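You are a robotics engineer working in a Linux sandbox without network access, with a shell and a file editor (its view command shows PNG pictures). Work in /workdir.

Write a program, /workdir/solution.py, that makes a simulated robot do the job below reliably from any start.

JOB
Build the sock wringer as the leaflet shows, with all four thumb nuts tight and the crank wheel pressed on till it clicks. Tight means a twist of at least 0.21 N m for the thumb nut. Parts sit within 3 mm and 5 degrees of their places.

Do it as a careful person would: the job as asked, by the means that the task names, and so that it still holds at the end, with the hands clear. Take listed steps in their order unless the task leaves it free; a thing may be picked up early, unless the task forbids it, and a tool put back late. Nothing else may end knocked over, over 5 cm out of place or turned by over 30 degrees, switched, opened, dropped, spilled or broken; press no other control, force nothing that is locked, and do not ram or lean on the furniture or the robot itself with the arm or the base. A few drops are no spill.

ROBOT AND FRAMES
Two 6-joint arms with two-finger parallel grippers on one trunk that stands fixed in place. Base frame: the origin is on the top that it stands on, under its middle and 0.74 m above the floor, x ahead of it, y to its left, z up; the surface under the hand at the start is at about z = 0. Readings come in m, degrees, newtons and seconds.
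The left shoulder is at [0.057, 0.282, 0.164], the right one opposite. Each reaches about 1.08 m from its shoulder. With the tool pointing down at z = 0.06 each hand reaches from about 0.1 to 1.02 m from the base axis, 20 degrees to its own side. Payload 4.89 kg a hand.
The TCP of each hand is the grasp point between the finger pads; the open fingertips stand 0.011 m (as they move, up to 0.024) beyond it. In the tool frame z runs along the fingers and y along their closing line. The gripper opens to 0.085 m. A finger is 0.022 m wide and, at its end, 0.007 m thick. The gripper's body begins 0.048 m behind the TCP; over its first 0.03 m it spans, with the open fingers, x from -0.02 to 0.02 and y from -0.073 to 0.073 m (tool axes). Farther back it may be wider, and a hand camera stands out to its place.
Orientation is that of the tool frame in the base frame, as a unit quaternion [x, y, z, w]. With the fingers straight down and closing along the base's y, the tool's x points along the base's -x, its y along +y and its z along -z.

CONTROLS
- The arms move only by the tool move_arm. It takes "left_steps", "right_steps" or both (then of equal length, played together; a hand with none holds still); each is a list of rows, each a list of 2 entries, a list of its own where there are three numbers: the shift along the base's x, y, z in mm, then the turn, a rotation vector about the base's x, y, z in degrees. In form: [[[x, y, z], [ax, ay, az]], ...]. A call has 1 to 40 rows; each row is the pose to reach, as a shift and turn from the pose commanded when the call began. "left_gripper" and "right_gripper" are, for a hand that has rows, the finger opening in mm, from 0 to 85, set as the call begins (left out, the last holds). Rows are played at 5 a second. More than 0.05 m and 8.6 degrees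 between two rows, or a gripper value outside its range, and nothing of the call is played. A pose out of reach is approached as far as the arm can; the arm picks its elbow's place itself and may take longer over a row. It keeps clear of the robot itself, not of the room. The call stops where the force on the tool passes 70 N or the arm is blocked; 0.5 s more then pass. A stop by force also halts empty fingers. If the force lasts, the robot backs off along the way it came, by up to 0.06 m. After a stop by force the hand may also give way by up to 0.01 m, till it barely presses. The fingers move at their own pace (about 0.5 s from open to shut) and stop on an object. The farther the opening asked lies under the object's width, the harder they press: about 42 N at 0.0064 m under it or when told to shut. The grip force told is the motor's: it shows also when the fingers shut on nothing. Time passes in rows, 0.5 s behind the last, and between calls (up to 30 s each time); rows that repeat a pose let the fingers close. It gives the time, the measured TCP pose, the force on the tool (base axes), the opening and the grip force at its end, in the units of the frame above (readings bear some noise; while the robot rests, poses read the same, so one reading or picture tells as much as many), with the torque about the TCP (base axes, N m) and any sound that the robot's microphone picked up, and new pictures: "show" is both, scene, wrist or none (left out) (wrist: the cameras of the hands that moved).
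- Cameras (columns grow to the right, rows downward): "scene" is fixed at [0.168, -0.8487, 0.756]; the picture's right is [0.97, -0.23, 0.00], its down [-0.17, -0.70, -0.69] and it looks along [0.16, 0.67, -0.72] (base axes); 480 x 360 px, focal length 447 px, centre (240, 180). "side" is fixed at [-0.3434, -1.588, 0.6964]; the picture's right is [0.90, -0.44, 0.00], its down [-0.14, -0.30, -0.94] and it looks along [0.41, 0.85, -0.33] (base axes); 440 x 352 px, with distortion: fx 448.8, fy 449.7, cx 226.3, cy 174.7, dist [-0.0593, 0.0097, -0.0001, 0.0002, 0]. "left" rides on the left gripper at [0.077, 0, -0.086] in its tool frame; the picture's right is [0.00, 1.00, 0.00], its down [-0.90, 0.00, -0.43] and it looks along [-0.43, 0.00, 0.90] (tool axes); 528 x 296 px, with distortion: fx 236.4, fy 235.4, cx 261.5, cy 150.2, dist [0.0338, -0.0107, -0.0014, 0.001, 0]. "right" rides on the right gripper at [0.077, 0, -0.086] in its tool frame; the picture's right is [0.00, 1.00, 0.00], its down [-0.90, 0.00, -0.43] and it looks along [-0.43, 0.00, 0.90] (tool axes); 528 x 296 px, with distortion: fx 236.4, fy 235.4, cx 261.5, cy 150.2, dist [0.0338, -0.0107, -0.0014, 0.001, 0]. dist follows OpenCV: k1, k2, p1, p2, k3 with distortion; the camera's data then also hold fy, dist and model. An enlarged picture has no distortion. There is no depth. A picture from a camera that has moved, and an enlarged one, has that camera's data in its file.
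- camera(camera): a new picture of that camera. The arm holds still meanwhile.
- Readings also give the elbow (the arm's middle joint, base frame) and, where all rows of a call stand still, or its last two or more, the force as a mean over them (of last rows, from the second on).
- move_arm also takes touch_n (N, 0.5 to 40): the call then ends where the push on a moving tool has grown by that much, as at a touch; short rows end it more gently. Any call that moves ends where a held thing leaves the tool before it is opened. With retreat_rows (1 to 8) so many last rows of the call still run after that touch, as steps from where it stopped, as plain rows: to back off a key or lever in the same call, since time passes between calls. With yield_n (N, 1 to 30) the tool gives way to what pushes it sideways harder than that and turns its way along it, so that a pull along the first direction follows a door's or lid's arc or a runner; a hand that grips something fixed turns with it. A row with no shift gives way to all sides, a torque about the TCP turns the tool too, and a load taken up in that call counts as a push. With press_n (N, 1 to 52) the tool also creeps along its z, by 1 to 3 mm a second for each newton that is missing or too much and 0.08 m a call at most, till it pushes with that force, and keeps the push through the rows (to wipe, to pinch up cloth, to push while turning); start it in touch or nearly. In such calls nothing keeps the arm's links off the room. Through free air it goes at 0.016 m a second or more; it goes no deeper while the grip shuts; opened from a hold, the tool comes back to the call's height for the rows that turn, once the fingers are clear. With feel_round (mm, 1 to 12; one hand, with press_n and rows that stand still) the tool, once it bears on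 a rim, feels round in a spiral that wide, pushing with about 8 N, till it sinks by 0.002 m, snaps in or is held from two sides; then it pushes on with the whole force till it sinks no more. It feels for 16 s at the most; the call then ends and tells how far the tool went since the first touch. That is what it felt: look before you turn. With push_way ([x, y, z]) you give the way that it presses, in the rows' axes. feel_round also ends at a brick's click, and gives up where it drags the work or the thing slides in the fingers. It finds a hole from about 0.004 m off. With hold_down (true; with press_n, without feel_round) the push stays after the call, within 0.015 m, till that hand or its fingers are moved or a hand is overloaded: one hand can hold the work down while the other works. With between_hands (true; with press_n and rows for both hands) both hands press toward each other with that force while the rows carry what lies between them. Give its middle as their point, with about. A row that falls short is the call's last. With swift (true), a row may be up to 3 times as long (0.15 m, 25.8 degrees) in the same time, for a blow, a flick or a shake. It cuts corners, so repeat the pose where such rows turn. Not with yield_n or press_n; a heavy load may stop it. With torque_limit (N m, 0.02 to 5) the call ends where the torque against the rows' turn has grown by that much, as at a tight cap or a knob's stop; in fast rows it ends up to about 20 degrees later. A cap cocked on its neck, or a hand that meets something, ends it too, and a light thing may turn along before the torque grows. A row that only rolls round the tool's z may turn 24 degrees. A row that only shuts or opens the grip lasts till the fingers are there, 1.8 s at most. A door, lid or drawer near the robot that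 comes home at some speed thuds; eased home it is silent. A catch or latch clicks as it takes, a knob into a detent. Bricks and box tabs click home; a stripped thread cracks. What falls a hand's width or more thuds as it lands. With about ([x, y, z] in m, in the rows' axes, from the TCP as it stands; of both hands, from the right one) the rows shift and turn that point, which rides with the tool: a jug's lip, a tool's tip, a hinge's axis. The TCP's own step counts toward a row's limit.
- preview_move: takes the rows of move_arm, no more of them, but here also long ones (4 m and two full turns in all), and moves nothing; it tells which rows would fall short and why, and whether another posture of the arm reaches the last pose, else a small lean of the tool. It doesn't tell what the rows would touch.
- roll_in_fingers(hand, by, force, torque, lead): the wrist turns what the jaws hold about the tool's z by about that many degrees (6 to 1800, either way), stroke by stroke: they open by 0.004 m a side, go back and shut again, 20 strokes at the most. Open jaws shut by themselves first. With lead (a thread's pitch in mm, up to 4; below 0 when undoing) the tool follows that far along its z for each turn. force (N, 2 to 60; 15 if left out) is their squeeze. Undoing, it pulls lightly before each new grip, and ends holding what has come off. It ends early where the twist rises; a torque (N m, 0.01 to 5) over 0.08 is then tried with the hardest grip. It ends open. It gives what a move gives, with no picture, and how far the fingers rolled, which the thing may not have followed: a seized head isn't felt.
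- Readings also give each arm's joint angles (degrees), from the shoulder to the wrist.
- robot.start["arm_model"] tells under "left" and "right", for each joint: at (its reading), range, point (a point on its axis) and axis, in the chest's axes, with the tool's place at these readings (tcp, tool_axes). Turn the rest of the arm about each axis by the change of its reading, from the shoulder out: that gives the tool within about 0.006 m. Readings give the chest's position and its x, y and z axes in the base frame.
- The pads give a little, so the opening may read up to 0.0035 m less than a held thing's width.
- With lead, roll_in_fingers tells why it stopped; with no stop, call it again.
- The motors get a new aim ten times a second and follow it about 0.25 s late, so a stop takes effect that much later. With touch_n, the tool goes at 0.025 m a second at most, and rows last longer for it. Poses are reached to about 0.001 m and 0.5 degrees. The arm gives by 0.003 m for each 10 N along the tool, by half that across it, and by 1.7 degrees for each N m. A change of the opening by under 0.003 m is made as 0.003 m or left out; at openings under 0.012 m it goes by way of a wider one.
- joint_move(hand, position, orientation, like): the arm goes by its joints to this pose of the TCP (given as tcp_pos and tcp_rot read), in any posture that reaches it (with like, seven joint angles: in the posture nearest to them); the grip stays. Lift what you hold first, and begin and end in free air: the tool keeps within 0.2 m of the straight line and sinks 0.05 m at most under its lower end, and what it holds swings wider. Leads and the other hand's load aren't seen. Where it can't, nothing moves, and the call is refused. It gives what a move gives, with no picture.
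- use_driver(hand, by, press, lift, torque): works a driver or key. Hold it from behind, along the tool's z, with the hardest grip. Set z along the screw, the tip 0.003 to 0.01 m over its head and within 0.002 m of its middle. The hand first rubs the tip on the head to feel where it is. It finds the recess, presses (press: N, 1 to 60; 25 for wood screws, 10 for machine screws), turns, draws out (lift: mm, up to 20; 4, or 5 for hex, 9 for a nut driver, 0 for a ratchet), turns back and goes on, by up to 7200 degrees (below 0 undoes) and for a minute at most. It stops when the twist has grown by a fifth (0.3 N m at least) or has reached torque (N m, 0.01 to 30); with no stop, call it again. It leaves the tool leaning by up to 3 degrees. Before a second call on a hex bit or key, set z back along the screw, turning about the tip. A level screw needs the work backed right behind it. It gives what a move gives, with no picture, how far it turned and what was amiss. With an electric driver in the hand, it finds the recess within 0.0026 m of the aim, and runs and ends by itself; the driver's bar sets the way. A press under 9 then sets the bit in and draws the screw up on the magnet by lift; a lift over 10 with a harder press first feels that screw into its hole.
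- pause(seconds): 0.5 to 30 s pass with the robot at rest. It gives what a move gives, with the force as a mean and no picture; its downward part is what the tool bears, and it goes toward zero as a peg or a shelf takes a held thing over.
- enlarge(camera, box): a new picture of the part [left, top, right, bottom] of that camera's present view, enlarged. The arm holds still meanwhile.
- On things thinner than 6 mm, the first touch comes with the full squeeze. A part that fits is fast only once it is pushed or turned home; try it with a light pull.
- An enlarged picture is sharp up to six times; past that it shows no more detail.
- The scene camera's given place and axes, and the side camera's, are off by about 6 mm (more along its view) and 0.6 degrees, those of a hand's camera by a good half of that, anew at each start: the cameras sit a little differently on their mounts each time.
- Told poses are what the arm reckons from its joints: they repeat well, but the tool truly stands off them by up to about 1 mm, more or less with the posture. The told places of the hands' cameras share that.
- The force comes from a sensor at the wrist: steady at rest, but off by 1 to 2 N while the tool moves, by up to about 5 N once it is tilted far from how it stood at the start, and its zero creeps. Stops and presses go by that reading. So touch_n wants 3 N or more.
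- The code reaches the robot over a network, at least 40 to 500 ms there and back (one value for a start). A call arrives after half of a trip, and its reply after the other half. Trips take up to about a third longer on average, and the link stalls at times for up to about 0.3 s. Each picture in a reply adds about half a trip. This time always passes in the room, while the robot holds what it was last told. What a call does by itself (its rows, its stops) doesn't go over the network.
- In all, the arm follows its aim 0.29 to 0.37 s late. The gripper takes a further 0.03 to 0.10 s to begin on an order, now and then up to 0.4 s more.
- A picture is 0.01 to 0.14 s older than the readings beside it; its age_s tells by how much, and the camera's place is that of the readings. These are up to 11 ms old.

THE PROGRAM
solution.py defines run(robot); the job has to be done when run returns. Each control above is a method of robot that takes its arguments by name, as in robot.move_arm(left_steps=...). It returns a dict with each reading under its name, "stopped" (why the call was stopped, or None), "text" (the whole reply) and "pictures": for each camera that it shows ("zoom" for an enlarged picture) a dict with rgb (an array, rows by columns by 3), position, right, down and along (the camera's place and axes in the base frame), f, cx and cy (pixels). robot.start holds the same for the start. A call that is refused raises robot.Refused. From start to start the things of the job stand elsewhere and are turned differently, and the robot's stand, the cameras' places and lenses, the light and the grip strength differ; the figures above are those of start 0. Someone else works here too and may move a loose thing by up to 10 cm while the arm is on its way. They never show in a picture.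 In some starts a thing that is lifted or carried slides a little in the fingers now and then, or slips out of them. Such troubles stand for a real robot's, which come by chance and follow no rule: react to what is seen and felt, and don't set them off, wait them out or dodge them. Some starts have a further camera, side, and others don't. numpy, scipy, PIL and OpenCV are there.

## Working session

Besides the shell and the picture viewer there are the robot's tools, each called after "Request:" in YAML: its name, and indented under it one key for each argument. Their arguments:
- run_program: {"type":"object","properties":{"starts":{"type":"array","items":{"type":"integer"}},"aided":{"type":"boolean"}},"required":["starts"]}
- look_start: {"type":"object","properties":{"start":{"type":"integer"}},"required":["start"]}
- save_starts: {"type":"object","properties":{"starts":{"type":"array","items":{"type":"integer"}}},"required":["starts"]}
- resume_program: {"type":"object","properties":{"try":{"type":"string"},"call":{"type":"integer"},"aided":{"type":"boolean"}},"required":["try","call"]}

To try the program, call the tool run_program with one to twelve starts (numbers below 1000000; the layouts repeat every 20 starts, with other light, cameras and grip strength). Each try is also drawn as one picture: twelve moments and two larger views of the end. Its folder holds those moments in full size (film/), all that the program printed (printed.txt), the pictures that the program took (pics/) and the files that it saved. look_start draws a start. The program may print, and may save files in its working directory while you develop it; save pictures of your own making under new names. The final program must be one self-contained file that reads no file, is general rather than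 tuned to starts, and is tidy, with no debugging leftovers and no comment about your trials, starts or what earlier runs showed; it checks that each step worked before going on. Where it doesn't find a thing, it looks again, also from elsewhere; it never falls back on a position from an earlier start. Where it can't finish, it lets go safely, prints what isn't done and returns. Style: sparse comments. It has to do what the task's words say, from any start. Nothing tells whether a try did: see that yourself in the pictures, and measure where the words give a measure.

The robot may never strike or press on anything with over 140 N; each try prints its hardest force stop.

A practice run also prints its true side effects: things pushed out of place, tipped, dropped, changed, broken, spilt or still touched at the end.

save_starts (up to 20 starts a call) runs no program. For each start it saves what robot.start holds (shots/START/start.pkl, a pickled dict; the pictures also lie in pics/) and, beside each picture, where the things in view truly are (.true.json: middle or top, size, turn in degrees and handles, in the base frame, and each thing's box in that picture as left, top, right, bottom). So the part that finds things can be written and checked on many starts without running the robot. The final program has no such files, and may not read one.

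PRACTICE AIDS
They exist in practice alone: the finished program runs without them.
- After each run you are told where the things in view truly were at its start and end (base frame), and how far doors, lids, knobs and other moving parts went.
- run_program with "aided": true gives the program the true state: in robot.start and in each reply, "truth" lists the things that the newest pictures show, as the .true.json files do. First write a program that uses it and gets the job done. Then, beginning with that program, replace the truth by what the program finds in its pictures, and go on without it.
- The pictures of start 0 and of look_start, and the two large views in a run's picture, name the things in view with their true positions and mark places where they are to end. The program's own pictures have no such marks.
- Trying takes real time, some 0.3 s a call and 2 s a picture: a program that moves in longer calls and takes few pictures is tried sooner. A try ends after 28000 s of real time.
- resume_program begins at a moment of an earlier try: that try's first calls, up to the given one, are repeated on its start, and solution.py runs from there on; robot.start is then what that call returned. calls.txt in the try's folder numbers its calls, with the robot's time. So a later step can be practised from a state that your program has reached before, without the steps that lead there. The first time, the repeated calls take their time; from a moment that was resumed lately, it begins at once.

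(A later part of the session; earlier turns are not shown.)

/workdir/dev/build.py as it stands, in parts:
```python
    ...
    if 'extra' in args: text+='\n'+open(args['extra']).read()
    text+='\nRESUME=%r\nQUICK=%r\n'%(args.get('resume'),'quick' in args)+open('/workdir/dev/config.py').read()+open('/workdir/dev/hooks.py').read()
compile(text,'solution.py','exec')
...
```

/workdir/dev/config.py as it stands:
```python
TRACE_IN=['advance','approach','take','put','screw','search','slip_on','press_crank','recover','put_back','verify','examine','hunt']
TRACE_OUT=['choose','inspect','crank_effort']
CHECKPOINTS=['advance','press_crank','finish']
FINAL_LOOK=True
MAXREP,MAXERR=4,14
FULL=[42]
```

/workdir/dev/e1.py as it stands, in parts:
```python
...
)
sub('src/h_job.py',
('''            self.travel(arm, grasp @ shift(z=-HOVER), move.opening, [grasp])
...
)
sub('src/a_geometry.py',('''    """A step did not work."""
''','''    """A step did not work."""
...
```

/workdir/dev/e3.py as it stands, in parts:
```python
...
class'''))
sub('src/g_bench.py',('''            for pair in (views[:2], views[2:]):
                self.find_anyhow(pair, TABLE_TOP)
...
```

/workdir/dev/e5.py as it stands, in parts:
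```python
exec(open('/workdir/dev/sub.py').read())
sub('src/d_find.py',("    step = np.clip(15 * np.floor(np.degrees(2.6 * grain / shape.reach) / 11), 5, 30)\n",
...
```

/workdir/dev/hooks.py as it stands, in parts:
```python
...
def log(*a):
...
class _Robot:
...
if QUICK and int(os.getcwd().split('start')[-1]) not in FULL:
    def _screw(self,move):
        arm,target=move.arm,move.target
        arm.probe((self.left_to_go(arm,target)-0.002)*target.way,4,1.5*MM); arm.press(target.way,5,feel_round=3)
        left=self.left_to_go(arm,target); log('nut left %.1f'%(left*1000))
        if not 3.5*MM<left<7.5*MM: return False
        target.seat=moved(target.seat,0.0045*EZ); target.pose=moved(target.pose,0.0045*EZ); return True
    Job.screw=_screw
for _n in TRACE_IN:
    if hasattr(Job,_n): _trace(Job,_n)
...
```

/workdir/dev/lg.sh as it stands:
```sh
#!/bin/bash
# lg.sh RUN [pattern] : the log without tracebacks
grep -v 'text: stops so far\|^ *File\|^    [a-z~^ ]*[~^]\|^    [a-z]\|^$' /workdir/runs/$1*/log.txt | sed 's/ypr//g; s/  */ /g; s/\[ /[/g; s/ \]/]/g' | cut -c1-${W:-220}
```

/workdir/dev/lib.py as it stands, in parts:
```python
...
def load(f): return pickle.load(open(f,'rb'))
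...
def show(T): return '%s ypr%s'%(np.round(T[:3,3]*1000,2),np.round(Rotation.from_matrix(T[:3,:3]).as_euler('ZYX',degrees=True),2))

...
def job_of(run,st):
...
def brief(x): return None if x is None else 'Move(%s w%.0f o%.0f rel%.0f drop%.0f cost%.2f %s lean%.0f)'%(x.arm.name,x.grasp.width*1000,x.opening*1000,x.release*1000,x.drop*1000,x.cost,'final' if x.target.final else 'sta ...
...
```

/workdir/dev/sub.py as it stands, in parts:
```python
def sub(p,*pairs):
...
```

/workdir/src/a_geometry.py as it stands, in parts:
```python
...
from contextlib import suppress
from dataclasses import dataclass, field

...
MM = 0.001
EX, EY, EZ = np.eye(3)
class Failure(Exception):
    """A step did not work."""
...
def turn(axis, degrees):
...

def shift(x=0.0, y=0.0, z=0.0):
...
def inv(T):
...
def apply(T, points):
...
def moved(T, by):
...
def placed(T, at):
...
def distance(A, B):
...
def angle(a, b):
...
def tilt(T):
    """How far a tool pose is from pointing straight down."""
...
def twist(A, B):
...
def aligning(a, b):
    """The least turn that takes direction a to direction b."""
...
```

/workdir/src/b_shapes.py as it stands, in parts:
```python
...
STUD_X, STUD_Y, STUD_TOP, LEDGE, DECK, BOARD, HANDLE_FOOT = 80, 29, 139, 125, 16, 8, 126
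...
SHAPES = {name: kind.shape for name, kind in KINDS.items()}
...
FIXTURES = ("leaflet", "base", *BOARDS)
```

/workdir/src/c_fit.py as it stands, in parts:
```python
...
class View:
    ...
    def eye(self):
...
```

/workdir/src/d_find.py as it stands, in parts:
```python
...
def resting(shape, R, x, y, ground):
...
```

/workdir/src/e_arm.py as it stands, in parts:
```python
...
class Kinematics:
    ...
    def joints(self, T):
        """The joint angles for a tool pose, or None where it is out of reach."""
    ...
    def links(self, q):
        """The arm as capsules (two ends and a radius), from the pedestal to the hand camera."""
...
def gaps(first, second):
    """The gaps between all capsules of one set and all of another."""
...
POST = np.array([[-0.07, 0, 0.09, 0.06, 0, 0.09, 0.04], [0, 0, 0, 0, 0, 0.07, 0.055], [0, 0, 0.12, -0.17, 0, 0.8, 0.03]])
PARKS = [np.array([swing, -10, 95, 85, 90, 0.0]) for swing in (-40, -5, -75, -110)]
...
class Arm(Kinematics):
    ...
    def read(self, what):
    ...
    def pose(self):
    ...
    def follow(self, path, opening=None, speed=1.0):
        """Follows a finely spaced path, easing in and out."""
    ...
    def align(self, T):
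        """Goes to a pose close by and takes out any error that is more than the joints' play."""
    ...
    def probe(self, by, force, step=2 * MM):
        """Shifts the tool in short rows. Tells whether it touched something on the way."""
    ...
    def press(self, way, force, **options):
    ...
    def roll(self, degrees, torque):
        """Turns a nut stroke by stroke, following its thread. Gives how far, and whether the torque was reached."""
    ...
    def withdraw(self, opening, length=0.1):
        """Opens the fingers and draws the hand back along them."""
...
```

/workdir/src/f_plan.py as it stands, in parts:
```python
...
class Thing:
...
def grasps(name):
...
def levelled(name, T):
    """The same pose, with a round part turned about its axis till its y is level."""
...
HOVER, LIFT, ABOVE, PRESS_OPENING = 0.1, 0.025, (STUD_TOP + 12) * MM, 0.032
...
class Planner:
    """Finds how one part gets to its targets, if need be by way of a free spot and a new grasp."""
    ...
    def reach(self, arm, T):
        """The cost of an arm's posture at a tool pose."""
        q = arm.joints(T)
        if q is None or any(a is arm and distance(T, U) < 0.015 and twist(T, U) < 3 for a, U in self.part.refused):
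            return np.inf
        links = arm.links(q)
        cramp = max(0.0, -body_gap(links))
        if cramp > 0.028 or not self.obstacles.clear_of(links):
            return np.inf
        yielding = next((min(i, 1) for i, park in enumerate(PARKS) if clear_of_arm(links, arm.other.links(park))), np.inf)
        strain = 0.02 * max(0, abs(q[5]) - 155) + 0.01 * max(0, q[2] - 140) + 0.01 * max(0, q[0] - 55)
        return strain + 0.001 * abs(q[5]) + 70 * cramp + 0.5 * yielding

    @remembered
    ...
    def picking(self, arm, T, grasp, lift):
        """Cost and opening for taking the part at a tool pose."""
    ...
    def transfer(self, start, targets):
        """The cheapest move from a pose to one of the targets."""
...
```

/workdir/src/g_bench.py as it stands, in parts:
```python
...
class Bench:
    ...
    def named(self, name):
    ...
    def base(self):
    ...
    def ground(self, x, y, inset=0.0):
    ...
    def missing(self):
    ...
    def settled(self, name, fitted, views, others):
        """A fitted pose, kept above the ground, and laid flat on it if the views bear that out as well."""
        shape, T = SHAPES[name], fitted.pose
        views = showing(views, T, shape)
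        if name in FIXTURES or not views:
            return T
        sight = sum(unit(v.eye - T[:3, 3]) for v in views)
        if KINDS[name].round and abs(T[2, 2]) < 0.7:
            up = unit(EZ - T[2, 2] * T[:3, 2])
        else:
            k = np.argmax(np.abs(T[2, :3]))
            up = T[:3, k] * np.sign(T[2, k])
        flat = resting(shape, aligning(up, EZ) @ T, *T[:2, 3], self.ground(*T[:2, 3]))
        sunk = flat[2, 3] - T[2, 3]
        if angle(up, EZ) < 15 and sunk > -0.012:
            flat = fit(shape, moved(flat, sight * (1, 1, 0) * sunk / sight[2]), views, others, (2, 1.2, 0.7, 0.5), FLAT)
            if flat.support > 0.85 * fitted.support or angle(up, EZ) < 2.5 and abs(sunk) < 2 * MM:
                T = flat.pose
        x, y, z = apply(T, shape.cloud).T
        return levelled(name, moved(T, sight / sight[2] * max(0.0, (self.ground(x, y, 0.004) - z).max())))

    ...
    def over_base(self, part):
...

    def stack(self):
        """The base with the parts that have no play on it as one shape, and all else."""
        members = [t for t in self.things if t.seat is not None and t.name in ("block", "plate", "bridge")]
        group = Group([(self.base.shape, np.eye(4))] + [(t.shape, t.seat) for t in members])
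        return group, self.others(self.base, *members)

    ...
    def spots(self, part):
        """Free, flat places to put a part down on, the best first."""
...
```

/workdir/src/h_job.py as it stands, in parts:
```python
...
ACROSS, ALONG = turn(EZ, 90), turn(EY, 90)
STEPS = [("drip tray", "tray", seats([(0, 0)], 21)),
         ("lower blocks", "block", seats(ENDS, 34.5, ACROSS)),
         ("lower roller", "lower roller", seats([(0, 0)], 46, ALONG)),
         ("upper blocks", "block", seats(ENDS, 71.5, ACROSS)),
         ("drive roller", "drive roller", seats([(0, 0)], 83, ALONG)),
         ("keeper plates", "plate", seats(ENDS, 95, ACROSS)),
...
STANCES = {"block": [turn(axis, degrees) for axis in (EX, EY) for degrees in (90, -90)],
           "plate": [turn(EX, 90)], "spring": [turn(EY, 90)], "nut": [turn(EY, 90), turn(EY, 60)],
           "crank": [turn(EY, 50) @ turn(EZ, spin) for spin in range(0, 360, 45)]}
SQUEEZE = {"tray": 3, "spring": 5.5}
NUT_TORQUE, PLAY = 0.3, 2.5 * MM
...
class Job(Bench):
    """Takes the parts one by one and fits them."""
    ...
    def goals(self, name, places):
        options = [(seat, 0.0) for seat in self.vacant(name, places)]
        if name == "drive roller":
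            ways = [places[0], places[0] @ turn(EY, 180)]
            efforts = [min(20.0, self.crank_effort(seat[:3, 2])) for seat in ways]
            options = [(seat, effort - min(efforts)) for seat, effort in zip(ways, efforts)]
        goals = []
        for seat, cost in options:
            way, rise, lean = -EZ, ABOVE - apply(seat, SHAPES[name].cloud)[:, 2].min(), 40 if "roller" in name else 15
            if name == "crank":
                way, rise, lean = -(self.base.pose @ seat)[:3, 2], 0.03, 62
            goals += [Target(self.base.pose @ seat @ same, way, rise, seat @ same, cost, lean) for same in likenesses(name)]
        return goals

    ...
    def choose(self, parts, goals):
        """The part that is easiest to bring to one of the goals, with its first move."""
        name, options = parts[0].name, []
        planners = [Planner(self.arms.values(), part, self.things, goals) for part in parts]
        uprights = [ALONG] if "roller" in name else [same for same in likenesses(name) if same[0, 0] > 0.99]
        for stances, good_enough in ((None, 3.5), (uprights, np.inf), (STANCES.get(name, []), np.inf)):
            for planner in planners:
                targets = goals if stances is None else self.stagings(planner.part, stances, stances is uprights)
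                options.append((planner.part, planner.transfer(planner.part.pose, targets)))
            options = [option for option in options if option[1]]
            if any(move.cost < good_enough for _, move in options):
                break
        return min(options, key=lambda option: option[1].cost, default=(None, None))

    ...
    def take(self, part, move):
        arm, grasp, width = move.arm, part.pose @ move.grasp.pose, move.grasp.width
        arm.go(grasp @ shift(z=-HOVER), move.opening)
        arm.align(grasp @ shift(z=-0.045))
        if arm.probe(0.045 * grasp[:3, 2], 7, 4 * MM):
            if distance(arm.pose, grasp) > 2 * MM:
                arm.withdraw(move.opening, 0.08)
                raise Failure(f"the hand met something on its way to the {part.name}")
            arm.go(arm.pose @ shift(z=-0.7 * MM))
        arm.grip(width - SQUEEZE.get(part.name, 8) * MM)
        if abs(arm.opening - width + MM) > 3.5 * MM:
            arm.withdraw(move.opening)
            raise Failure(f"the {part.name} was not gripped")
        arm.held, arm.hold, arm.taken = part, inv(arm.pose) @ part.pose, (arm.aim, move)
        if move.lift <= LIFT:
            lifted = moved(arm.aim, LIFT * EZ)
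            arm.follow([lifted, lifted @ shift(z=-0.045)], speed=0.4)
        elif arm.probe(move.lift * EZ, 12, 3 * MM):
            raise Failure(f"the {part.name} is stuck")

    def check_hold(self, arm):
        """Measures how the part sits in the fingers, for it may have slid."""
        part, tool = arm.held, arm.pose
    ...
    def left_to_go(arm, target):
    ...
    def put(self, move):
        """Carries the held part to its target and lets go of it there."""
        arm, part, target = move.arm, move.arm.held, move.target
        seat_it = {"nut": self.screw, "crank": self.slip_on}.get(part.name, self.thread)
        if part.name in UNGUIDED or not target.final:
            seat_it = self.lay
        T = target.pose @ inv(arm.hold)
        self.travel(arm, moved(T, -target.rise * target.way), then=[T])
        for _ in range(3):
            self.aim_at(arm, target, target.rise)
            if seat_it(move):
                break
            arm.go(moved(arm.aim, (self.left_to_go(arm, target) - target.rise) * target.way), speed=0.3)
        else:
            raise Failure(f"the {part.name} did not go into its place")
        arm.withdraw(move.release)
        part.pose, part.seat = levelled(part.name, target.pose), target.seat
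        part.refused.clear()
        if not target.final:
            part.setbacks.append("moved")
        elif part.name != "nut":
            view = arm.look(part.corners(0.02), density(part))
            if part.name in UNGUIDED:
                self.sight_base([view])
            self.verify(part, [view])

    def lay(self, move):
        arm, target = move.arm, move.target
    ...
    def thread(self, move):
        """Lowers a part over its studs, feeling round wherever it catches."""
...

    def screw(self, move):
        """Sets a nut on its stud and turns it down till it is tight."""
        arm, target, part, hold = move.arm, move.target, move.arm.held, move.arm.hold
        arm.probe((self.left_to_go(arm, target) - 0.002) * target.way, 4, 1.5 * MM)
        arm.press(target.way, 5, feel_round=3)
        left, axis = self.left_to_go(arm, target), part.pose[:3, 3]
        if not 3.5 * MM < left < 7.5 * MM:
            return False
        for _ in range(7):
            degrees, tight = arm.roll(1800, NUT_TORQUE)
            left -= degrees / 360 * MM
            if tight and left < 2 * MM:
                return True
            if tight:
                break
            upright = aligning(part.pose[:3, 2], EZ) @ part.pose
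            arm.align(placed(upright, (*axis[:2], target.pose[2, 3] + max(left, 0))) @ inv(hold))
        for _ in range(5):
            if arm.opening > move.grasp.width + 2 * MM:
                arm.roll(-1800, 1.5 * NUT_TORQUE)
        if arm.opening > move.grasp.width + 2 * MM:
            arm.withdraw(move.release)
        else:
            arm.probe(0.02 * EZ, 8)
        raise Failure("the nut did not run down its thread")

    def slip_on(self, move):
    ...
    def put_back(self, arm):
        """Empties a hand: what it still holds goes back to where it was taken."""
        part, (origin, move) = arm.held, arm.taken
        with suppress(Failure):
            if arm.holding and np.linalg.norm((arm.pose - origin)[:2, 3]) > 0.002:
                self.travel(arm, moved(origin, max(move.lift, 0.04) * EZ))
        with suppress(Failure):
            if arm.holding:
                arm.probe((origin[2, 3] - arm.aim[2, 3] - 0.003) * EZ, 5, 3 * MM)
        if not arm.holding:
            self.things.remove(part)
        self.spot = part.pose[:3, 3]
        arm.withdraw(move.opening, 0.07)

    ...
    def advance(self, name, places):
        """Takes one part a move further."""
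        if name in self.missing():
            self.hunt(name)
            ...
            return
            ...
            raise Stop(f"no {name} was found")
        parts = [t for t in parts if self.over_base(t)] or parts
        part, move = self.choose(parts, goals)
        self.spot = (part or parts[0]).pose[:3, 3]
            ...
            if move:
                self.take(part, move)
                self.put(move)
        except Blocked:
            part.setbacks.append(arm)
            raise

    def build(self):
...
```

View /workdir/pics/a.png

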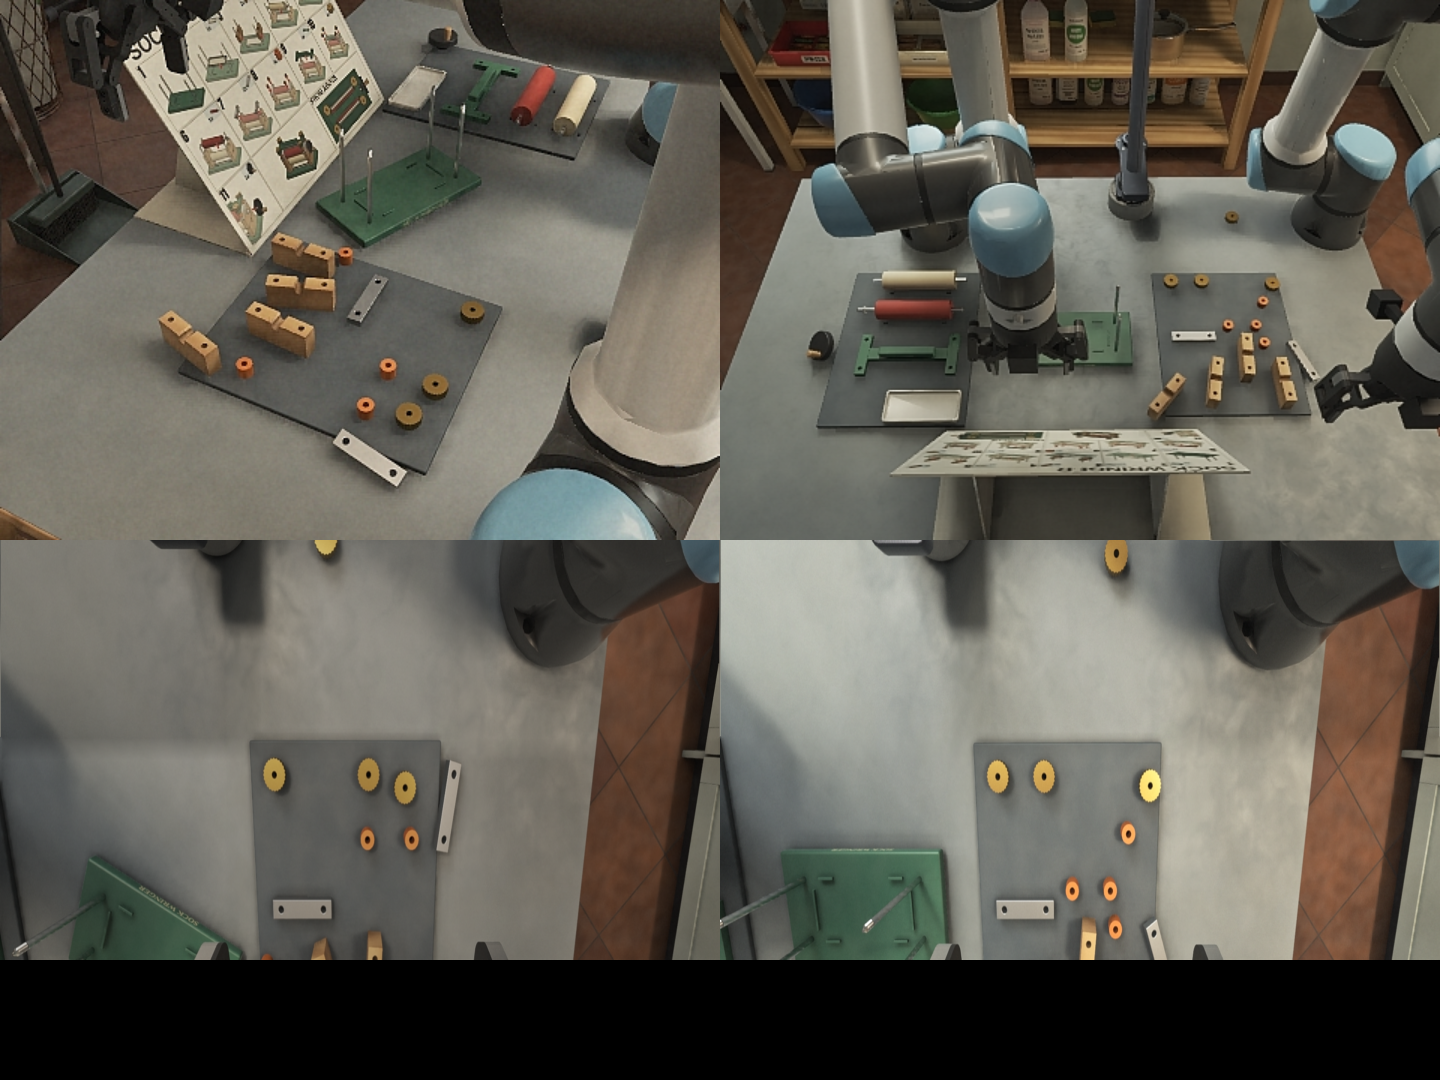

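```bash
cd /workdir && cat > dev/t60.py <<'EOF'
exec(open('/workdir/dev/lib.py').read())
job=job_of('034_start67',None); print(job.arms['left'].limits.T, job.arms['right'].limits.T)
part=[t for t in job.named('nut') if t.loose][0]
for xy in ((39,134),(48,214),(61,263),(77,257),(123,280),(160,274),(167,369),(231,263)):
    part.pose=shift(xy[0]*MM,xy[1]*MM,.0075); P=Planner(job.arms.values(),part,job.things,[]); C=collections.Counter(); best={}
    for g in grasps('nut'):
        T=part.pose@g.pose
        if tilt(T)>=62: continue
        for arm in job.arms.values():
            q=arm.joints(T)
            if q is not None:
                L=arm.links(q); post=gaps(L[2:],POST).min(); own=gaps(L[:3],L[5:]).min(); oth=max(min(gaps(L[2:],arm.other.links(p)).min(),gaps(L[1:2],arm.other.links(p)[2:]).min()) for p in PARKS)
            why='ik' if q is None else 'post' if post-.022<-0.028 else 'own' if own-.032<-.028 else 'arm' if oth<.04 else 'reach' if P.reach(arm,T)==np.inf else 'hover' if P.reach(arm,T@shift(z=-HOVER))==np.inf else 'lift' if P.reach(arm,moved(T,LIFT*EZ))==np.inf else 'hand' if P.picking(arm,T,g,LIFT)[0]==np.inf else 'ok'
            C[arm.name[0]+' '+why]+=1
            if why=='ok': best[arm.name]=min(best.get(arm.name,(99,)),(round(P.picking(arm,T,g,LIFT)[0],2),round(tilt(T)),round(post,3),round(own,3),round(oth,3),str(q.round())))
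    print(xy,dict(sorted(C.items())),'\n      ',[(k,[x if isinstance(x,str) else float(x) for x in v]) for k,v in best.items()])
EOF
python3 dev/t60.py; python3 -c "
import pickle
s=pickle.load(open('/workdir/runs/034_start67/start.pkl','rb')); print(s['arm_model']['left']['range'], s['arm_model']['left']['at'])"
```

```text
[[-167.  -92.    5.  -63. -167. -172.]
 [ 167.  109.  161.  270.  167.  172.]] [[-167.  -92.    5.  -63. -167. -172.]
 [ 167.  109.  161.  270.  167.  172.]]
(39, 134) {'l hand': 81, 'l hover': 8, 'l ik': 248, 'l ok': 167, 'l post': 216, 'r arm': 28, 'r hand': 73, 'r hover': 46, 'r ik': 42, 'r ok': 149, 'r post': 382} 
       [('left', [0.22, 45.0, 0.021, 0.097, 0.395, '[ 36.   1. 145. 107.  66.  27.]']), ('right', [0.8, 45.0, 0.021, 0.279, 0.13, '[ 60.  29. 108. 111.  52.  50.]'])]
(48, 214) {'l hand': 80, 'l hover': 50, 'l ik': 390, 'l ok': 127, 'l own': 29, 'l post': 44, 'r arm': 164, 'r hand': 57, 'r hover': 58, 'r ik': 46, 'r ok': 161, 'r post': 234} 
       [('right', [1.34, 45.0, 0.031, 0.24, 0.11, '[ 61.  32. 122. 169.  47. -68.]']), ('left', [0.01, 45.0, 0.053, 0.086, 0.393, '[ 48.   5. 139.  99.  88.   2.]'])]
(61, 263) {'l hand': 80, 'l hover': 30, 'l ik': 469, 'l ok': 84, 'l own': 41, 'l post': 16, 'r arm': 334, 'r hand': 25, 'r hover': 32, 'r ik': 70, 'r ok': 57, 'r post': 194, 'r reach': 8} 
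       [('left', [0.07, 45.0, 0.086, 0.06, 0.402, '[ 50.   1. 143. 100.  97.  -7.]']), ('right', [1.86, 45.0, 0.048, 0.267, 0.061, '[ 62.  36. 113. 165.  48. -66.]'])]
(77, 257) {'l hand': 86, 'l hover': 28, 'l ik': 445, 'l ok': 95, 'l own': 42, 'l post': 24, 'r arm': 324, 'r hand': 34, 'r hover': 32, 'r ik': 70, 'r ok': 64, 'r post': 188, 'r reach': 8} 
       [('left', [0.04, 45.0, 0.09, 0.072, 0.399, '[ 48.   3. 142. 100.  98.  -8.]']), ('right', [1.81, 45.0, 0.099, 0.296, 0.053, '[ 61.  39.  95. 120.  47.  70.]'])]
(123, 280) {'l hand': 87, 'l hover': 20, 'l ik': 469, 'l ok': 92, 'l own': 40, 'l post': 12, 'r arm': 324, 'r hand': 46, 'r hover': 24, 'r ik': 87, 'r ok': 68, 'r post': 155, 'r reach': 16} 
       [('left', [0.07, 45.0, 0.127, 0.063, 0.434, '[ 40.   2. 142. 102. 104. -15.]']), ('right', [1.74, 45.0, 0.092, 0.298, 0.049, '[60. 47. 75. 95. 52. 50.]'])]
(160, 274) {'l hand': 104, 'l hover': 19, 'l ik': 440, 'l lift': 1, 'l ok': 113, 'l own': 43, 'r arm': 271, 'r hand': 59, 'r hover': 28, 'r ik': 89, 'r lift': 14, 'r ok': 101, 'r post': 124, 'r reach': 34} 
       [('right', [1.3, 60.0, 0.117, 0.298, 0.081, '[54. 55. 65. 74. 45. 35.]']), ('left', [0.02, 45.0, 0.162, 0.084, 0.504, '[ 20.   4. 140.  99.  97.  -7.]'])]
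(167, 369) {'l hand': 90, 'l hover': 8, 'l ik': 497, 'l lift': 2, 'l ok': 67, 'l own': 56, 'r arm': 368, 'r ik': 206, 'r post': 146} 
       [('left', [0.23, 60.0, 0.198, 0.032, 0.514, '[ -4.  13. 140.  94. 106. -10.]'])]
(231, 263) {'l hand': 369, 'l hover': 25, 'l ik': 314, 'l lift': 4, 'l own': 8, 'r arm': 90, 'r hand': 269, 'r hover': 84, 'r ik': 102, 'r lift': 3, 'r post': 106, 'r reach': 66} 
       []
[[-170.0, 170.0], [-95.0, 112.0], [0.0, 0.0], [2.0, 164.0], [-66.0, 273.0], [-170.0, 170.0], [-175.0, 175.0]] [11.23, 1.83, 0.01, 93.29, 95.13, 89.98, 11.32]
```

```bash
cd /workdir && cat > dev/t61.py <<'EOF'
exec(open('/workdir/dev/lib.py').read())
for run,cp in (('034_start67',886),('034_start67',None)):
    job=job_of(run,cp); print([(t.name,show(t.pose)) for t in job.things if t.loose], job.missing())
    parts=[t for t in job.named('nut') if t.loose]; goals=job.goals('nut',STEPS[8][2]); print(len(goals),job.spots(parts[0]))
    t=time.time(); part,m=job.choose(parts,goals); print(brief(m),time.time()-t)
EOF
python3 dev/t61.py;  W=190 dev/lg.sh 034_start67 | awk '$2>1779' | grep 'refine\|detect\|locate' | head
```

```text
[('crank', '[ 494.34 -544.9    26.  ] ypr[134.56  -0.    -0.  ]'), ('nut', '[338.09 127.56  15.5 ] ypr[-180.   -0. -180.]')] []
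24 [array([0.28 , 0.08 , 0.004]), array([0.38 , 0.16 , 0.004]), array([ 0.2  , -0.02 ,  0.004])]
None 0.9605116844177246
[('crank', '[ 494.34 -544.9    26.  ] ypr[134.56  -0.    -0.  ]'), ('nut', '[338.09 127.56  15.5 ] ypr[-180.   -0. -180.]')] []
24 [array([0.28 , 0.08 , 0.004]), array([0.38 , 0.16 , 0.004]), array([ 0.2  , -0.02 ,  0.004])]
None 0.6667928695678711
```

```bash
cd /workdir && for r in 034_start60 034_start63 034_start65 034_start67; do echo "== $r"; W=400 dev/lg.sh $r | grep 'left the tool\| take [a-z]*\( roller\)*\[\|slipped out\|not gripped' | grep -v '!! advance\|!! put\|!! take Failure the part' | awk '/ take [a-z ]*\[/{last=$0; next} {if ($0 ~ /left the tool/ || $0 !~ /the part slipped/) {print substr(last,1,75) "  ==>  " substr($0,1,75)}}' | head -9; done
```

```text
== 034_start60
 237 334.6 take block[411.6 267.7 26.5] [-26. -0. 0.] Move(left w18 o30 rel  ==>   242 345.6 > move_arm left 7 {} p [411.1 267.5 118.9] F [-0.3, -0.1, 0.1] M
 628 907.5 take nut[223.3 124.9 15.5] [0. 0. 0.] Move(left w28 o40 rel40 dr  ==>   634 925.2 > move_arm left 11 {} p [284.4 -5.3 164.2] F [-0.6, 0.5, 0.8] M 
 743 1401.5 take nut[158. 284.3 7.5] [-0. -0. -0.] Move(left w28 o40 rel40   ==>   749 1416.2 > move_arm left 28 {} p [264.3 167.3 164.3] F [-0.6, -0.6, 0.3]
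 909 1709.7 take nut[320.5 -224.6 139.4] [0. 1.6 -0.4] Move(right w28 o40 r  ==>   915 1726.5 > move_arm right 7 {} p [322.8 -224. 225.3] F [1.5, -0.1, -1.4]
 961 1771.5 take nut[316.1 -237.3 140.2] [-0. 0.8 -0.1] Move(right w28 o40   ==>   966 1786.3 > move_arm right 7 {} p [317. -237.2 227.8] F [0.5, -0.1, -0.6]
1012 1831.0 take nut[312.4 -255. 139.3] [-0. 2. 0.1] Move(right w28 o40 rel  ==>  1017 1846.2 > move_arm right 7 {} p [314. -255.6 224.3] F [0.7, -0.2, -1.4]
1261 2093.3 take nut[306.1 -270.5 138.5] [0. 2.6 1.] Move(right w28 o40 rel  ==>  1266 2108.1 > move_arm right 7 {} p [308.7 -271.8 224.5] F [0.5, -0.1, -0.3
== 034_start63
 393 712.7 take plate[357. 190.1 13.] [-71.6 -0. 0.] Move(left w80 o85 rel8  ==>   398 725.9 > move_arm left 7 {} p [357.1 190. 95.2] F [-0.5, -0.5, 0.3] M [
 617 1151.2 take spring[260.9 60.5 16.9] [-0.6 90. 0.] Move(left w18 o30 re  ==>   623 1172.6 > move_arm left 25 {} p [289.7 75.5 73.6] F [-0.2, -0.9, 1.6] M
 759 1427.7 take nut[223.5 245. 15.5] [0. 0. 0.] Move(left w28 o40 rel40 dr  ==>   764 1445.0 > move_arm left 7 {} p [222.6 244.5 104.9] F [-1.5, 0.2, 0.6] M
 964 2079.3 take nut[314.2 -90.6 138.3] [0. 1.4 -0.7] Move(right w28 o40 re  ==>   970 2098.6 > move_arm right 7 {} p [315.5 -90.2 222.4] F [0.9, -0.6, -1.0]
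1016 2162.8 take nut[301.9 -82.5 138.6] [0. 1.2 -1.1] Move(right w28 o40 re  ==>  1021 2180.0 > move_arm right 7 {} p [302.8 -81.5 224.2] F [1.7, -0.7, -0.5]
1067 2243.3 take nut[289.3 -74.3 138.5] [-0. 0.1 -1.8] Move(right w28 o40 r  ==>  1073 2261.7 > move_arm right 7 {} p [289.7 -71.9 222.6] F [1.6, -0.6, -0.8]
1121 2326.6 take nut[284.4 -66.7 138.4] [0. 0.5 -2.9] Move(right w28 o40 re  ==>  1126 2340.2 > move_arm right 7 {} p [284.7 -64.1 220.1] F [1.0, -0.3, -0.2]
1174 2403.9 take nut[282.3 -60.3 137.4] [-0. 0.2 -1.2] Move(right w28 o40 r  ==>  1179 2421.2 > move_arm right 7 {} p [282.5 -59.2 222.7] F [1.4, -0.8, -0.1]
1227 2486.7 take nut[276.1 -48.3 138.9] [0. 1. -0.8] Move(right w28 o40 rel  ==>  1232 2503.2 > move_arm right 7 {} p [277.4 -47.2 225.9] F [1.1, -0.2, -0.7]
== 034_start65
 347 485.0 take plate[394.3 285.4 11.7] [23.1 6.6 -14.3] Move(left w80 o85   ==>   354 499.1 !! take Failure the plate was not gripped
 395 548.6 take plate[422.4 333.4 5.] [16.4 0. -0.] Move(left w80 o85 rel85  ==>   401 560.9 > move_arm left 7 {} p [422.2 332.9 81.2] F [-0.2, 0.2, -0.5] M 
 860 1601.2 take nut[371.2 -210.2 139.4] [0. 0.2 -1.9] Move(right w28 o40 r  ==>   866 1613.5 > move_arm right 7 {} p [371.7 -208.3 227.4] F [-0.4, -0.6, -0.
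 912 1655.7 take nut[369.7 -235.5 139.2] [0. -1. -1.7] Move(right w28 o40 r  ==>   918 1671.8 > move_arm right 7 {} p [368.2 -233.3 223.2] F [-0.7, -0.7, -0.
 966 1713.7 take nut[366.7 -242.7 138.8] [0. 2.6 0.] Move(right w28 o40 rel  ==>   971 1728.3 > move_arm right 7 {} p [369.6 -243. 223.3] F [-0.8, -1.1, -0.4
1017 1769.7 take nut[363.3 -259.6 139.5] [-0. 0.2 -2.7] Move(right w28 o40   ==>  1022 1784.7 > move_arm right 7 {} p [363.1 -256.8 224.9] F [-1.0, -0.1, -1.
1068 1826.8 take nut[358. -278.1 145.] [81.4 4.2 0.] Move(right w28 o40 rel  ==>  1073 1841.7 > move_arm right 7 {} p [358.2 -273.4 231.6] F [-1.0, -1.1, -0.
1119 1883.2 take nut[354.9 -299.5 146.5] [-0. 1.8 -3.] Move(right w28 o40 r  ==>  1124 1897.8 > move_arm right 7 {} p [356.8 -296. 232.] F [-1.4, -0.7, -1.2]
1179 1949.6 take nut[353.1 -317.6 146.3] [61.4 4.2 0.] Move(right w28 o40 r  ==>  1185 1966.2 > move_arm right 7 {} p [355.5 -313.7 232.2] F [-0.6, -0.7, -0.
== 034_start67
 66 92.9 take tray[476.5 -385.1 13.] [-89.9 0. 0.] Move(right w56 o68 rel68  ==>   71 104.3 > move_arm right 7 {} p [476.6 -385.2 101.7] F [-0.2, 0.5, -0.2] 
 529 766.1 take spring[423.4 250.5 16.] [0. 0. 0.] Move(left w18 o30 rel30   ==>   534 777.4 > move_arm left 7 {} p [423.6 250.3 98.5] F [0.3, -0.3, 0.2] M [
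 779 1298.7 take nut[223.4 185.7 15.5] [0. 0. 0.] Move(left w28 o40 rel40 d  ==>   785 1317.2 > move_arm left 15 {} p [354.4 70.9 176.7] F [0.2, -0.5, 0.7] M
```

```bash
cd /workdir && cat > /tmp/e2.py <<'EOF'
exec(open('/workdir/dev/sub.py').read())
sub('src/g_bench.py',
('''        if name in FIXTURES or not views:
            return T
''','''        if self.on_stud(name, T):
            return shift(*T[:3, 3])
        if name in FIXTURES or not views:
            return T
'''),
('''    def stack(self):''','''    def on_stud(self, name, T):
        """Whether this is a nut that sits on a stud. Its thread may have caught, so it must not be lifted."""
        if name != "nut" or not self.named("base"):
            return False
        x, y, z = np.abs(apply(inv(self.base.pose), T[:3, 3])) / MM
        return np.hypot(x - STUD_X, y - STUD_Y) < 7 and abs(z - STUD_TOP) < 10

    def stack(self):'''))
sub('src/f_plan.py',
('''        if q is None or any(a is arm and distance(T, U) < 0.015 and twist(T, U) < 3 for a, U in self.part.refused):
            return np.inf
''','''        alike = [U for a, U in self.part.refused if a is arm and distance(T, U) < 0.015 and angle(T[:3, 2], U[:3, 2]) < 3]
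        if q is None or any(twist(T, U) < 3 for U in alike):
            return np.inf
'''),
('''70 * cramp + 0.5 * yielding
''','''70 * cramp + 0.5 * yielding + len(alike)
'''))
sub('src/h_job.py',
('''"nut": [turn(EY, 90), turn(EY, 60)],''','''"nut": [turn(EY, degrees) for degrees in (105, 90, 60)],'''),
('''SQUEEZE = {''','''LEANS = {"lower roller": 40, "drive roller": 40, "nut": 31, "crank": 62}
SQUEEZE = {'''),
('''            way, rise, lean = -EZ, ABOVE - apply(seat, SHAPES[name].cloud)[:, 2].min(), 40 if "roller" in name else 15
            if name == "crank":
                way, rise, lean = -(self.base.pose @ seat)[:3, 2], 0.03, 62
''','''            way, rise, lean = -EZ, ABOVE - apply(seat, SHAPES[name].cloud)[:, 2].min(), LEANS.get(name, 16)
            if name == "crank":
                way, rise = -(self.base.pose @ seat)[:3, 2], 0.03
'''),
('''        planners = [Planner(self.arms.values(), part, self.things, goals) for part in parts]
''','''        planners = [Planner(self.arms.values(), part, self.things, goals) for part in parts]
        if self.on_stud(name, parts[0].pose):
            below = [replace(goal, lean=1) for goal in goals if distance(goal.pose, parts[0].pose) < 0.025]
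            return parts[0], planners[0].transfer(parts[0].pose, below)
'''),
('''        arm.held, arm.hold, arm.taken = part, inv(arm.pose) @ part.pose, (arm.aim, move)
        if move.lift <= LIFT:
            lifted = moved(arm.aim, LIFT * EZ)
            arm.follow([lifted, lifted @ shift(z=-0.045)], speed=0.4)
        elif arm.probe(move.lift * EZ, 12, 3 * MM):
            raise Failure(f"the {part.name} is stuck")
''','''        arm.held, arm.hold, arm.taken = part, inv(arm.pose) @ part.pose, (arm.aim, move)

    def lift(self, move):
        arm, lifted = move.arm, moved(move.arm.aim, LIFT * EZ)
        if move.lift <= LIFT and not self.over_base(arm.held):
            arm.follow([lifted, lifted @ shift(z=-0.045)], speed=0.4)
        elif arm.probe(move.lift * EZ, 12, 3 * MM):
            raise Failure(f"the {arm.held.name} is stuck")
'''),
('''{"nut": self.screw, "crank"''','''{"nut": self.perch, "crank"'''),
('''        arm.withdraw(move.release)
        part.pose, part.seat = levelled(part.name, target.pose), target.seat
        part.refused.clear()
        if not target.final:
            part.setbacks.append("moved")
        elif part.name != "nut":
            view''','''        part.refused.clear()
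        if self.on_stud(part.name, part.pose):
            part.pose = shift(*part.pose[:3, 3])
            return self.tighten(move) if tilt(arm.pose) < 4 else arm.withdraw(move.release)
        arm.withdraw(move.release)
        part.pose, part.seat = levelled(part.name, target.pose), target.seat
        if not target.final:
            part.setbacks.append("moved")
        else:
            view'''),
('''    def screw(self, move):
        """Sets a nut on its stud and turns it down till it is tight."""
        arm, target, part, hold = move.arm, move.target, move.arm.held, move.arm.hold
        arm.probe((self.left_to_go(arm, target) - 0.002) * target.way, 4, 1.5 * MM)
        arm.press(target.way, 5, feel_round=3)
        left, axis = self.left_to_go(arm, target), part.pose[:3, 3]
        if not 3.5 * MM < left < 7.5 * MM:
            return False
        for _ in range(7):
            degrees, tight = arm.roll(1800, NUT_TORQUE)
            left -= degrees / 360 * MM
            if tight and left < 2 * MM:
                return True
            if tight:
                break
            upright = aligning(part.pose[:3, 2], EZ) @ part.pose
            arm.align(placed(upright, (*axis[:2], target.pose[2, 3] + max(left, 0))) @ inv(hold))
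        for _ in range(5):
            if arm.opening > move.grasp.width + 2 * MM:
                arm.roll(-1800, 1.5 * NUT_TORQUE)
        if arm.opening > move.grasp.width + 2 * MM:
            arm.withdraw(move.release)
        else:
            arm.probe(0.02 * EZ, 8)
        raise Failure("the nut did not run down its thread")
''','''    def perch(self, move):
        """Sets a nut over the tip of its stud, down to the thread."""
        arm, target = move.arm, move.target
        arm.probe((self.left_to_go(arm, target) - 0.002) * target.way, 4, 1.5 * MM)
        arm.press(target.way, 5, feel_round=3)
        return 3.5 * MM < self.left_to_go(arm, target) < 7.5 * MM and self.on_stud("nut", arm.held.pose)

    def tighten(self, move):
        """Turns a nut down its stud till it is tight. One that jams on the way is undone again."""
        arm, target, part, wide = move.arm, move.target, move.arm.held, move.grasp.width + 2 * MM
        left, axis = self.left_to_go(arm, target), part.pose[:2, 3]
        for _ in range(6):
            degrees, tight = arm.roll(1800, NUT_TORQUE)
            left -= degrees / 360 * MM
            if tight or arm.opening < wide:
                break
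            upright = aligning(part.pose[:3, 2], EZ) @ part.pose
            arm.align(placed(upright, (*axis, target.pose[2, 3] + max(left, 0))) @ inv(arm.hold))
        if tight and left > 2.5 * MM:
            for _ in range(4):
                if arm.opening > wide:
                    arm.roll(-1800, 1.5 * NUT_TORQUE)
        arm.withdraw(move.release)
        if not tight or left > 2.5 * MM:
            raise Failure("the nut did not run down its thread")
        part.pose, part.seat = self.base.pose @ target.seat, target.seat
'''),
('''        parts = [t for t in parts if self.over_base(t)] or parts
''','''        parts = [t for t in parts if self.on_stud(name, t.pose)] or [t for t in parts if self.over_base(t)] or parts
'''),
('''                self.take(part, move)
                self.put(move)
''','''                self.take(part, move)
                if self.on_stud(name, part.pose):
                    return self.tighten(move)
                self.lift(move)
                self.put(move)
'''),
('''        part, (origin, move) = arm.held, arm.taken
        with suppress(Failure):
''','''        part, (origin, move) = arm.held, arm.taken
        if arm.holding and self.on_stud(part.name, part.pose):
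            return arm.withdraw(move.opening, 0.07)
        with suppress(Failure):
'''))
sub('src/a_geometry.py',('from dataclasses import dataclass, field','from dataclasses import dataclass, field, replace'))
sub('dev/hooks.py',
('''    def _screw(self,move):
        arm,target=move.arm,move.target
        arm.probe((self.left_to_go(arm,target)-0.002)*target.way,4,1.5*MM); arm.press(target.way,5,feel_round=3)
        left=self.left_to_go(arm,target); log('nut left %.1f'%(left*1000))
        if not 3.5*MM<left<7.5*MM: return False
        target.seat=moved(target.seat,0.0045*EZ); target.pose=moved(target.pose,0.0045*EZ); return True
    Job.screw=_screw
''','''    def _tighten(self,move):
        arm,part=move.arm,move.arm.held; log('nut left %.1f'%(self.left_to_go(arm,move.target)*1000)); arm.withdraw(move.release)
        part.seat=moved(move.target.seat,0.0045*EZ); part.pose=self.base.pose@part.seat
    Job.tighten=_tighten
'''))
sub('dev/config.py',("'screw',","'tighten',"))
EOF
python3 /tmp/e2.py && cat > dev/t62.py <<'EOF'
"""dry run: every way a dropped part may come to lie"""
exec(open('/workdir/dev/lib.py').read())
def settle(job,name,T):
    a=angle(T[:3,2],EZ); to={'nut':37 if 5<a<73 else 90 if 73<=a<113 else a,'crank':36 if 5<a<77 else a}.get(name,a)
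    if abs(to-a)>1: T=turn(np.cross(EZ,T[:3,2]),to-a)@T if False else placed(turn(np.cross(EZ,T[:3,2]),to-a)@T,T[:3,3])
    return levelled(name,resting(SHAPES[name],T,*T[:2,3],job.ground(*T[:2,3])))
def dry(job,part,places):
    seq=[]; name=part.name
    for n in range(6):
        t=time.time(); _,m=job.choose([part],job.goals(name,places))
        if m is None: return seq+['FAIL']
        seq.append('%s%.0f:%.0f>%.0f %s%.0f(%.0fs)'%(m.arm.name[0],m.grasp.width*1000,tilt(part.pose@m.grasp.pose),tilt(m.target.pose@m.grasp.pose),'F' if m.target.final else 'S',angle(m.target.pose[:3,2],EZ),time.time()-t))
        if m.target.final: return seq
        part.pose=settle(job,name,m.target.pose); part.setbacks.append('moved')
    return seq+['LOOP']
LIES={'nut':[turn(EY,a) for a in (37,90,180)],'spring':[turn(EY,90)],'plate':[turn(EX,90),turn(EX,180)],'block':[turn(EX,90),turn(EX,180),turn(EY,90)],
      'crank':[turn(EY,36)@turn(EZ,s) for s in (0,90,180)]+[turn(EY,90),turn(EY,153)],'tray':[np.eye(4)],'bridge':[np.eye(4),turn(EX,163)],'lower roller':[ALONG],'drive roller':[ALONG]}
def scene(name):
    job=job_of('034_start67',48); all_=job.things; job.things=[t for t in all_ if t.name in FIXTURES]
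    for _,n,places in STEPS:
        if n==name: break
        job.things+=[Thing(n,job.base.pose@s,s) for s in places]
    return job,places
if __name__=='__main__':
  for name in sys.argv[1:]:
    for R in LIES[name]:
        for (x,y),yaw in (((.338,.128),20),((.25,-.12),200),((.36,-.34),110)):
            job,places=scene(name); part=Thing(name,levelled(name,resting(SHAPES[name],turn(EZ,yaw)@R,x,y,job.ground(np.float64(x),np.float64(y))))); job.things.append(part)
            print(name,'tilt %.0f'%angle(R[:3,2],EZ),(x,y),' | '.join(dry(job,part,places)),flush=True)
EOF
(python3 dev/t62.py nut spring plate > /tmp/o1.txt &  python3 dev/t62.py block crank tray bridge "lower roller" "drive roller" > /tmp/o2.txt; wait); cat /tmp/o1.txt /tmp/o2.txt
```

```text
Traceback (most recent call last):
  File "/workdir/dev/t62.py", line 28, in <module>
    job,places=scene(name); part=Thing(name,levelled(name,resting(SHAPES[name],turn(EZ,yaw)@R,x,y,job.ground(np.float64(x),np.float64(y))))); job.things.append(part)
               ~~~~~^^^^^^
  File "/workdir/dev/t62.py", line 19, in scene
    job=job_of('034_start67',48); all_=job.things; job.things=[t for t in all_ if t.name in FIXTURES]
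  File "<string>", line 47, in job_of
  File "<string>", line 6, in load
FileNotFoundError: [Errno 2] No such file or directory: '/workdir/runs/034_start67/cp0048.pkl'
Traceback (most recent call last):
  File "/workdir/dev/t62.py", line 28, in <module>
    job,places=scene(name); part=Thing(name,levelled(name,resting(SHAPES[name],turn(EZ,yaw)@R,x,y,job.ground(np.float64(x),np.float64(y))))); job.things.append(part)
               ~~~~~^^^^^^
  File "/workdir/dev/t62.py", line 19, in scene
    job=job_of('034_start67',48); all_=job.things; job.things=[t for t in all_ if t.name in FIXTURES]
  File "<string>", line 47, in job_of
  File "<string>", line 6, in load
FileNotFoundError: [Errno 2] No such file or directory: '/workdir/runs/034_start67/cp0048.pkl'
```

```bash
cd /workdir && cat >> dev/lib.py <<'EOF'
def first_job(run): return job_of(run,int(sorted(glob.glob(f'/workdir/runs/{run}*/cp*.pkl'))[0][-8:-4]))
EOF
sed -i "s/job_of('034_start67',48)/first_job('034_start67')/" dev/t62.py
(timeout 560 python3 dev/t62.py nut spring plate > /tmp/o1.txt &  timeout 560 python3 dev/t62.py block crank tray bridge "lower roller" "drive roller" > /tmp/o2.txt; wait); cat /tmp/o1.txt /tmp/o2.txt
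```

```text
nut tilt 37 (0.338, 0.128) l28:22>15 F0(1s)
nut tilt 37 (0.25, -0.12) r28:7>30 F0(1s)
nut tilt 37 (0.36, -0.34) r28:7>30 F0(1s)
nut tilt 90 (0.338, 0.128) l28:60>30 F0(4s)
nut tilt 90 (0.25, -0.12) l28:60>30 F0(5s)
nut tilt 90 (0.36, -0.34) r28:47>45 S0(2s) | r28:0>0 F0(1s)
nut tilt 180 (0.338, 0.128) l28:30>45 S105(1s) | r28:45>45 S0(5s) | l28:0>0 F0(1s)
nut tilt 180 (0.25, -0.12) FAIL
nut tilt 180 (0.36, -0.34) r28:30>46 S105(1s) | l28:60>30 F0(4s)
spring tilt 90 (0.338, 0.128) l18:45>45 S180(3s) | l18:0>0 F180(1s)
spring tilt 90 (0.25, -0.12) l18:45>45 S0(4s) | r18:0>0 F0(0s)
spring tilt 90 (0.36, -0.34) r18:45>45 S180(4s) | r18:0>0 F180(1s)
plate tilt 90 (0.338, 0.128) r80:60>30 S180(3s) | l80:0>0 F180(0s)
plate tilt 90 (0.25, -0.12) r80:60>30 S0(4s) | l80:0>0 F0(0s)
plate tilt 90 (0.36, -0.34) r80:0>0 S90(3s) | r80:60>30 S0(3s) | l80:0>0 F0(0s)
plate tilt 180 (0.338, 0.128) l80:0>0 F180(0s)
plate tilt 180 (0.25, -0.12) r80:0>0 F180(0s)
plate tilt 180 (0.36, -0.34) r80:0>0 F180(0s)
block tilt 90 (0.338, 0.128) l37:0>0 S90(0s) | l80:45>45 S0(1s) | r18:0>0 F0(0s)
block tilt 90 (0.25, -0.12) r80:45>45 S0(1s) | r18:0>0 F0(0s)
block tilt 90 (0.36, -0.34) r80:45>45 S0(0s) | r18:0>0 F0(0s)
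block tilt 180 (0.338, 0.128) l18:45>45 S90(0s) | l18:45>45 S0(0s) | l18:0>0 F0(0s)
block tilt 180 (0.25, -0.12) r18:45>45 S90(0s) | l18:45>45 S0(1s) | r18:0>0 F0(0s)
block tilt 180 (0.36, -0.34) r18:45>45 S90(0s) | r18:0>0 S90(0s) | l18:45>45 S0(1s) | r18:0>0 F0(0s)
block tilt 90 (0.338, 0.128) l18:45>45 S0(0s) | l18:0>0 F0(0s)
block tilt 90 (0.25, -0.12) l18:45>45 S0(1s) | r18:0>0 F0(0s)
block tilt 90 (0.36, -0.34) r18:45>45 S0(1s) | r18:0>0 F0(0s)
crank tilt 36 (0.338, 0.128) l54:24>30 F90(0s)
crank tilt 36 (0.25, -0.12) r54:26>33 F90(0s)
crank tilt 36 (0.36, -0.34) r54:24>30 F90(0s)
crank tilt 36 (0.338, 0.128) l54:22>15 S0(7s) | l54:45>45 F90(0s)
crank tilt 36 (0.25, -0.12) r54:10>30 S0(9s) | r54:0>0 S0(7s) | r54:0>0 S0(7s) | r54:0>0 S0(7s) | r54:0>0 S0(7s) | r54:0>0 S0(7s) | LOOP
crank tilt 36 (0.36, -0.34) r54:10>30 S0(10s) | r54:45>47 F90(9s)
crank tilt 36 (0.338, 0.128) l54:22>15 S0(6s) | l54:45>45 F90(0s)
crank tilt 36 (0.25, -0.12) r54:6>30 S0(9s) | r54:0>0 S0(8s) | r54:0>0 S0(8s) | r54:0>0 S0(8s) | r54:0>0 S0(7s) | r54:0>0 S0(8s) | LOOP
crank tilt 36 (0.36, -0.34) r54:22>15 S0(9s) | r54:0>0 S0(9s) | r54:0>0 S0(7s) | r54:0>0 S0(7s) | r54:0>0 S0(7s) | r54:0>0 S0(7s) | LOOP
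crank tilt 90 (0.338, 0.128) l54:15>15 F90(0s)
crank tilt 90 (0.25, -0.12) r54:15>15 F90(1s)
crank tilt 90 (0.36, -0.34) r54:15>15 F90(1s)
crank tilt 153 (0.338, 0.128) FAIL
crank tilt 153 (0.25, -0.12) FAIL
crank tilt 153 (0.36, -0.34) FAIL
tray tilt 0 (0.338, 0.128) l56:0>0 F0(0s)
tray tilt 0 (0.25, -0.12) r56:0>0 F0(0s)
tray tilt 0 (0.36, -0.34) r56:0>0 F0(0s)
bridge tilt 0 (0.338, 0.128) l16:0>0 F0(0s)
bridge tilt 0 (0.25, -0.12) r16:0>0 F0(0s)
bridge tilt 0 (0.36, -0.34) r16:0>0 F0(0s)
bridge tilt 163 (0.338, 0.128) FAIL
bridge tilt 163 (0.25, -0.12) FAIL
bridge tilt 163 (0.36, -0.34) FAIL
lower roller tilt 90 (0.338, 0.128) l36:0>0 F90(0s)
lower roller tilt 90 (0.25, -0.12) r36:0>0 F90(0s)
lower roller tilt 90 (0.36, -0.34) r36:0>0 F90(0s)
drive roller tilt 90 (0.338, 0.128) l36:0>0 F90(2s)
drive roller tilt 90 (0.25, -0.12) r36:0>0 F90(2s)
drive roller tilt 90 (0.36, -0.34) r36:8>0 F90(2s)
```

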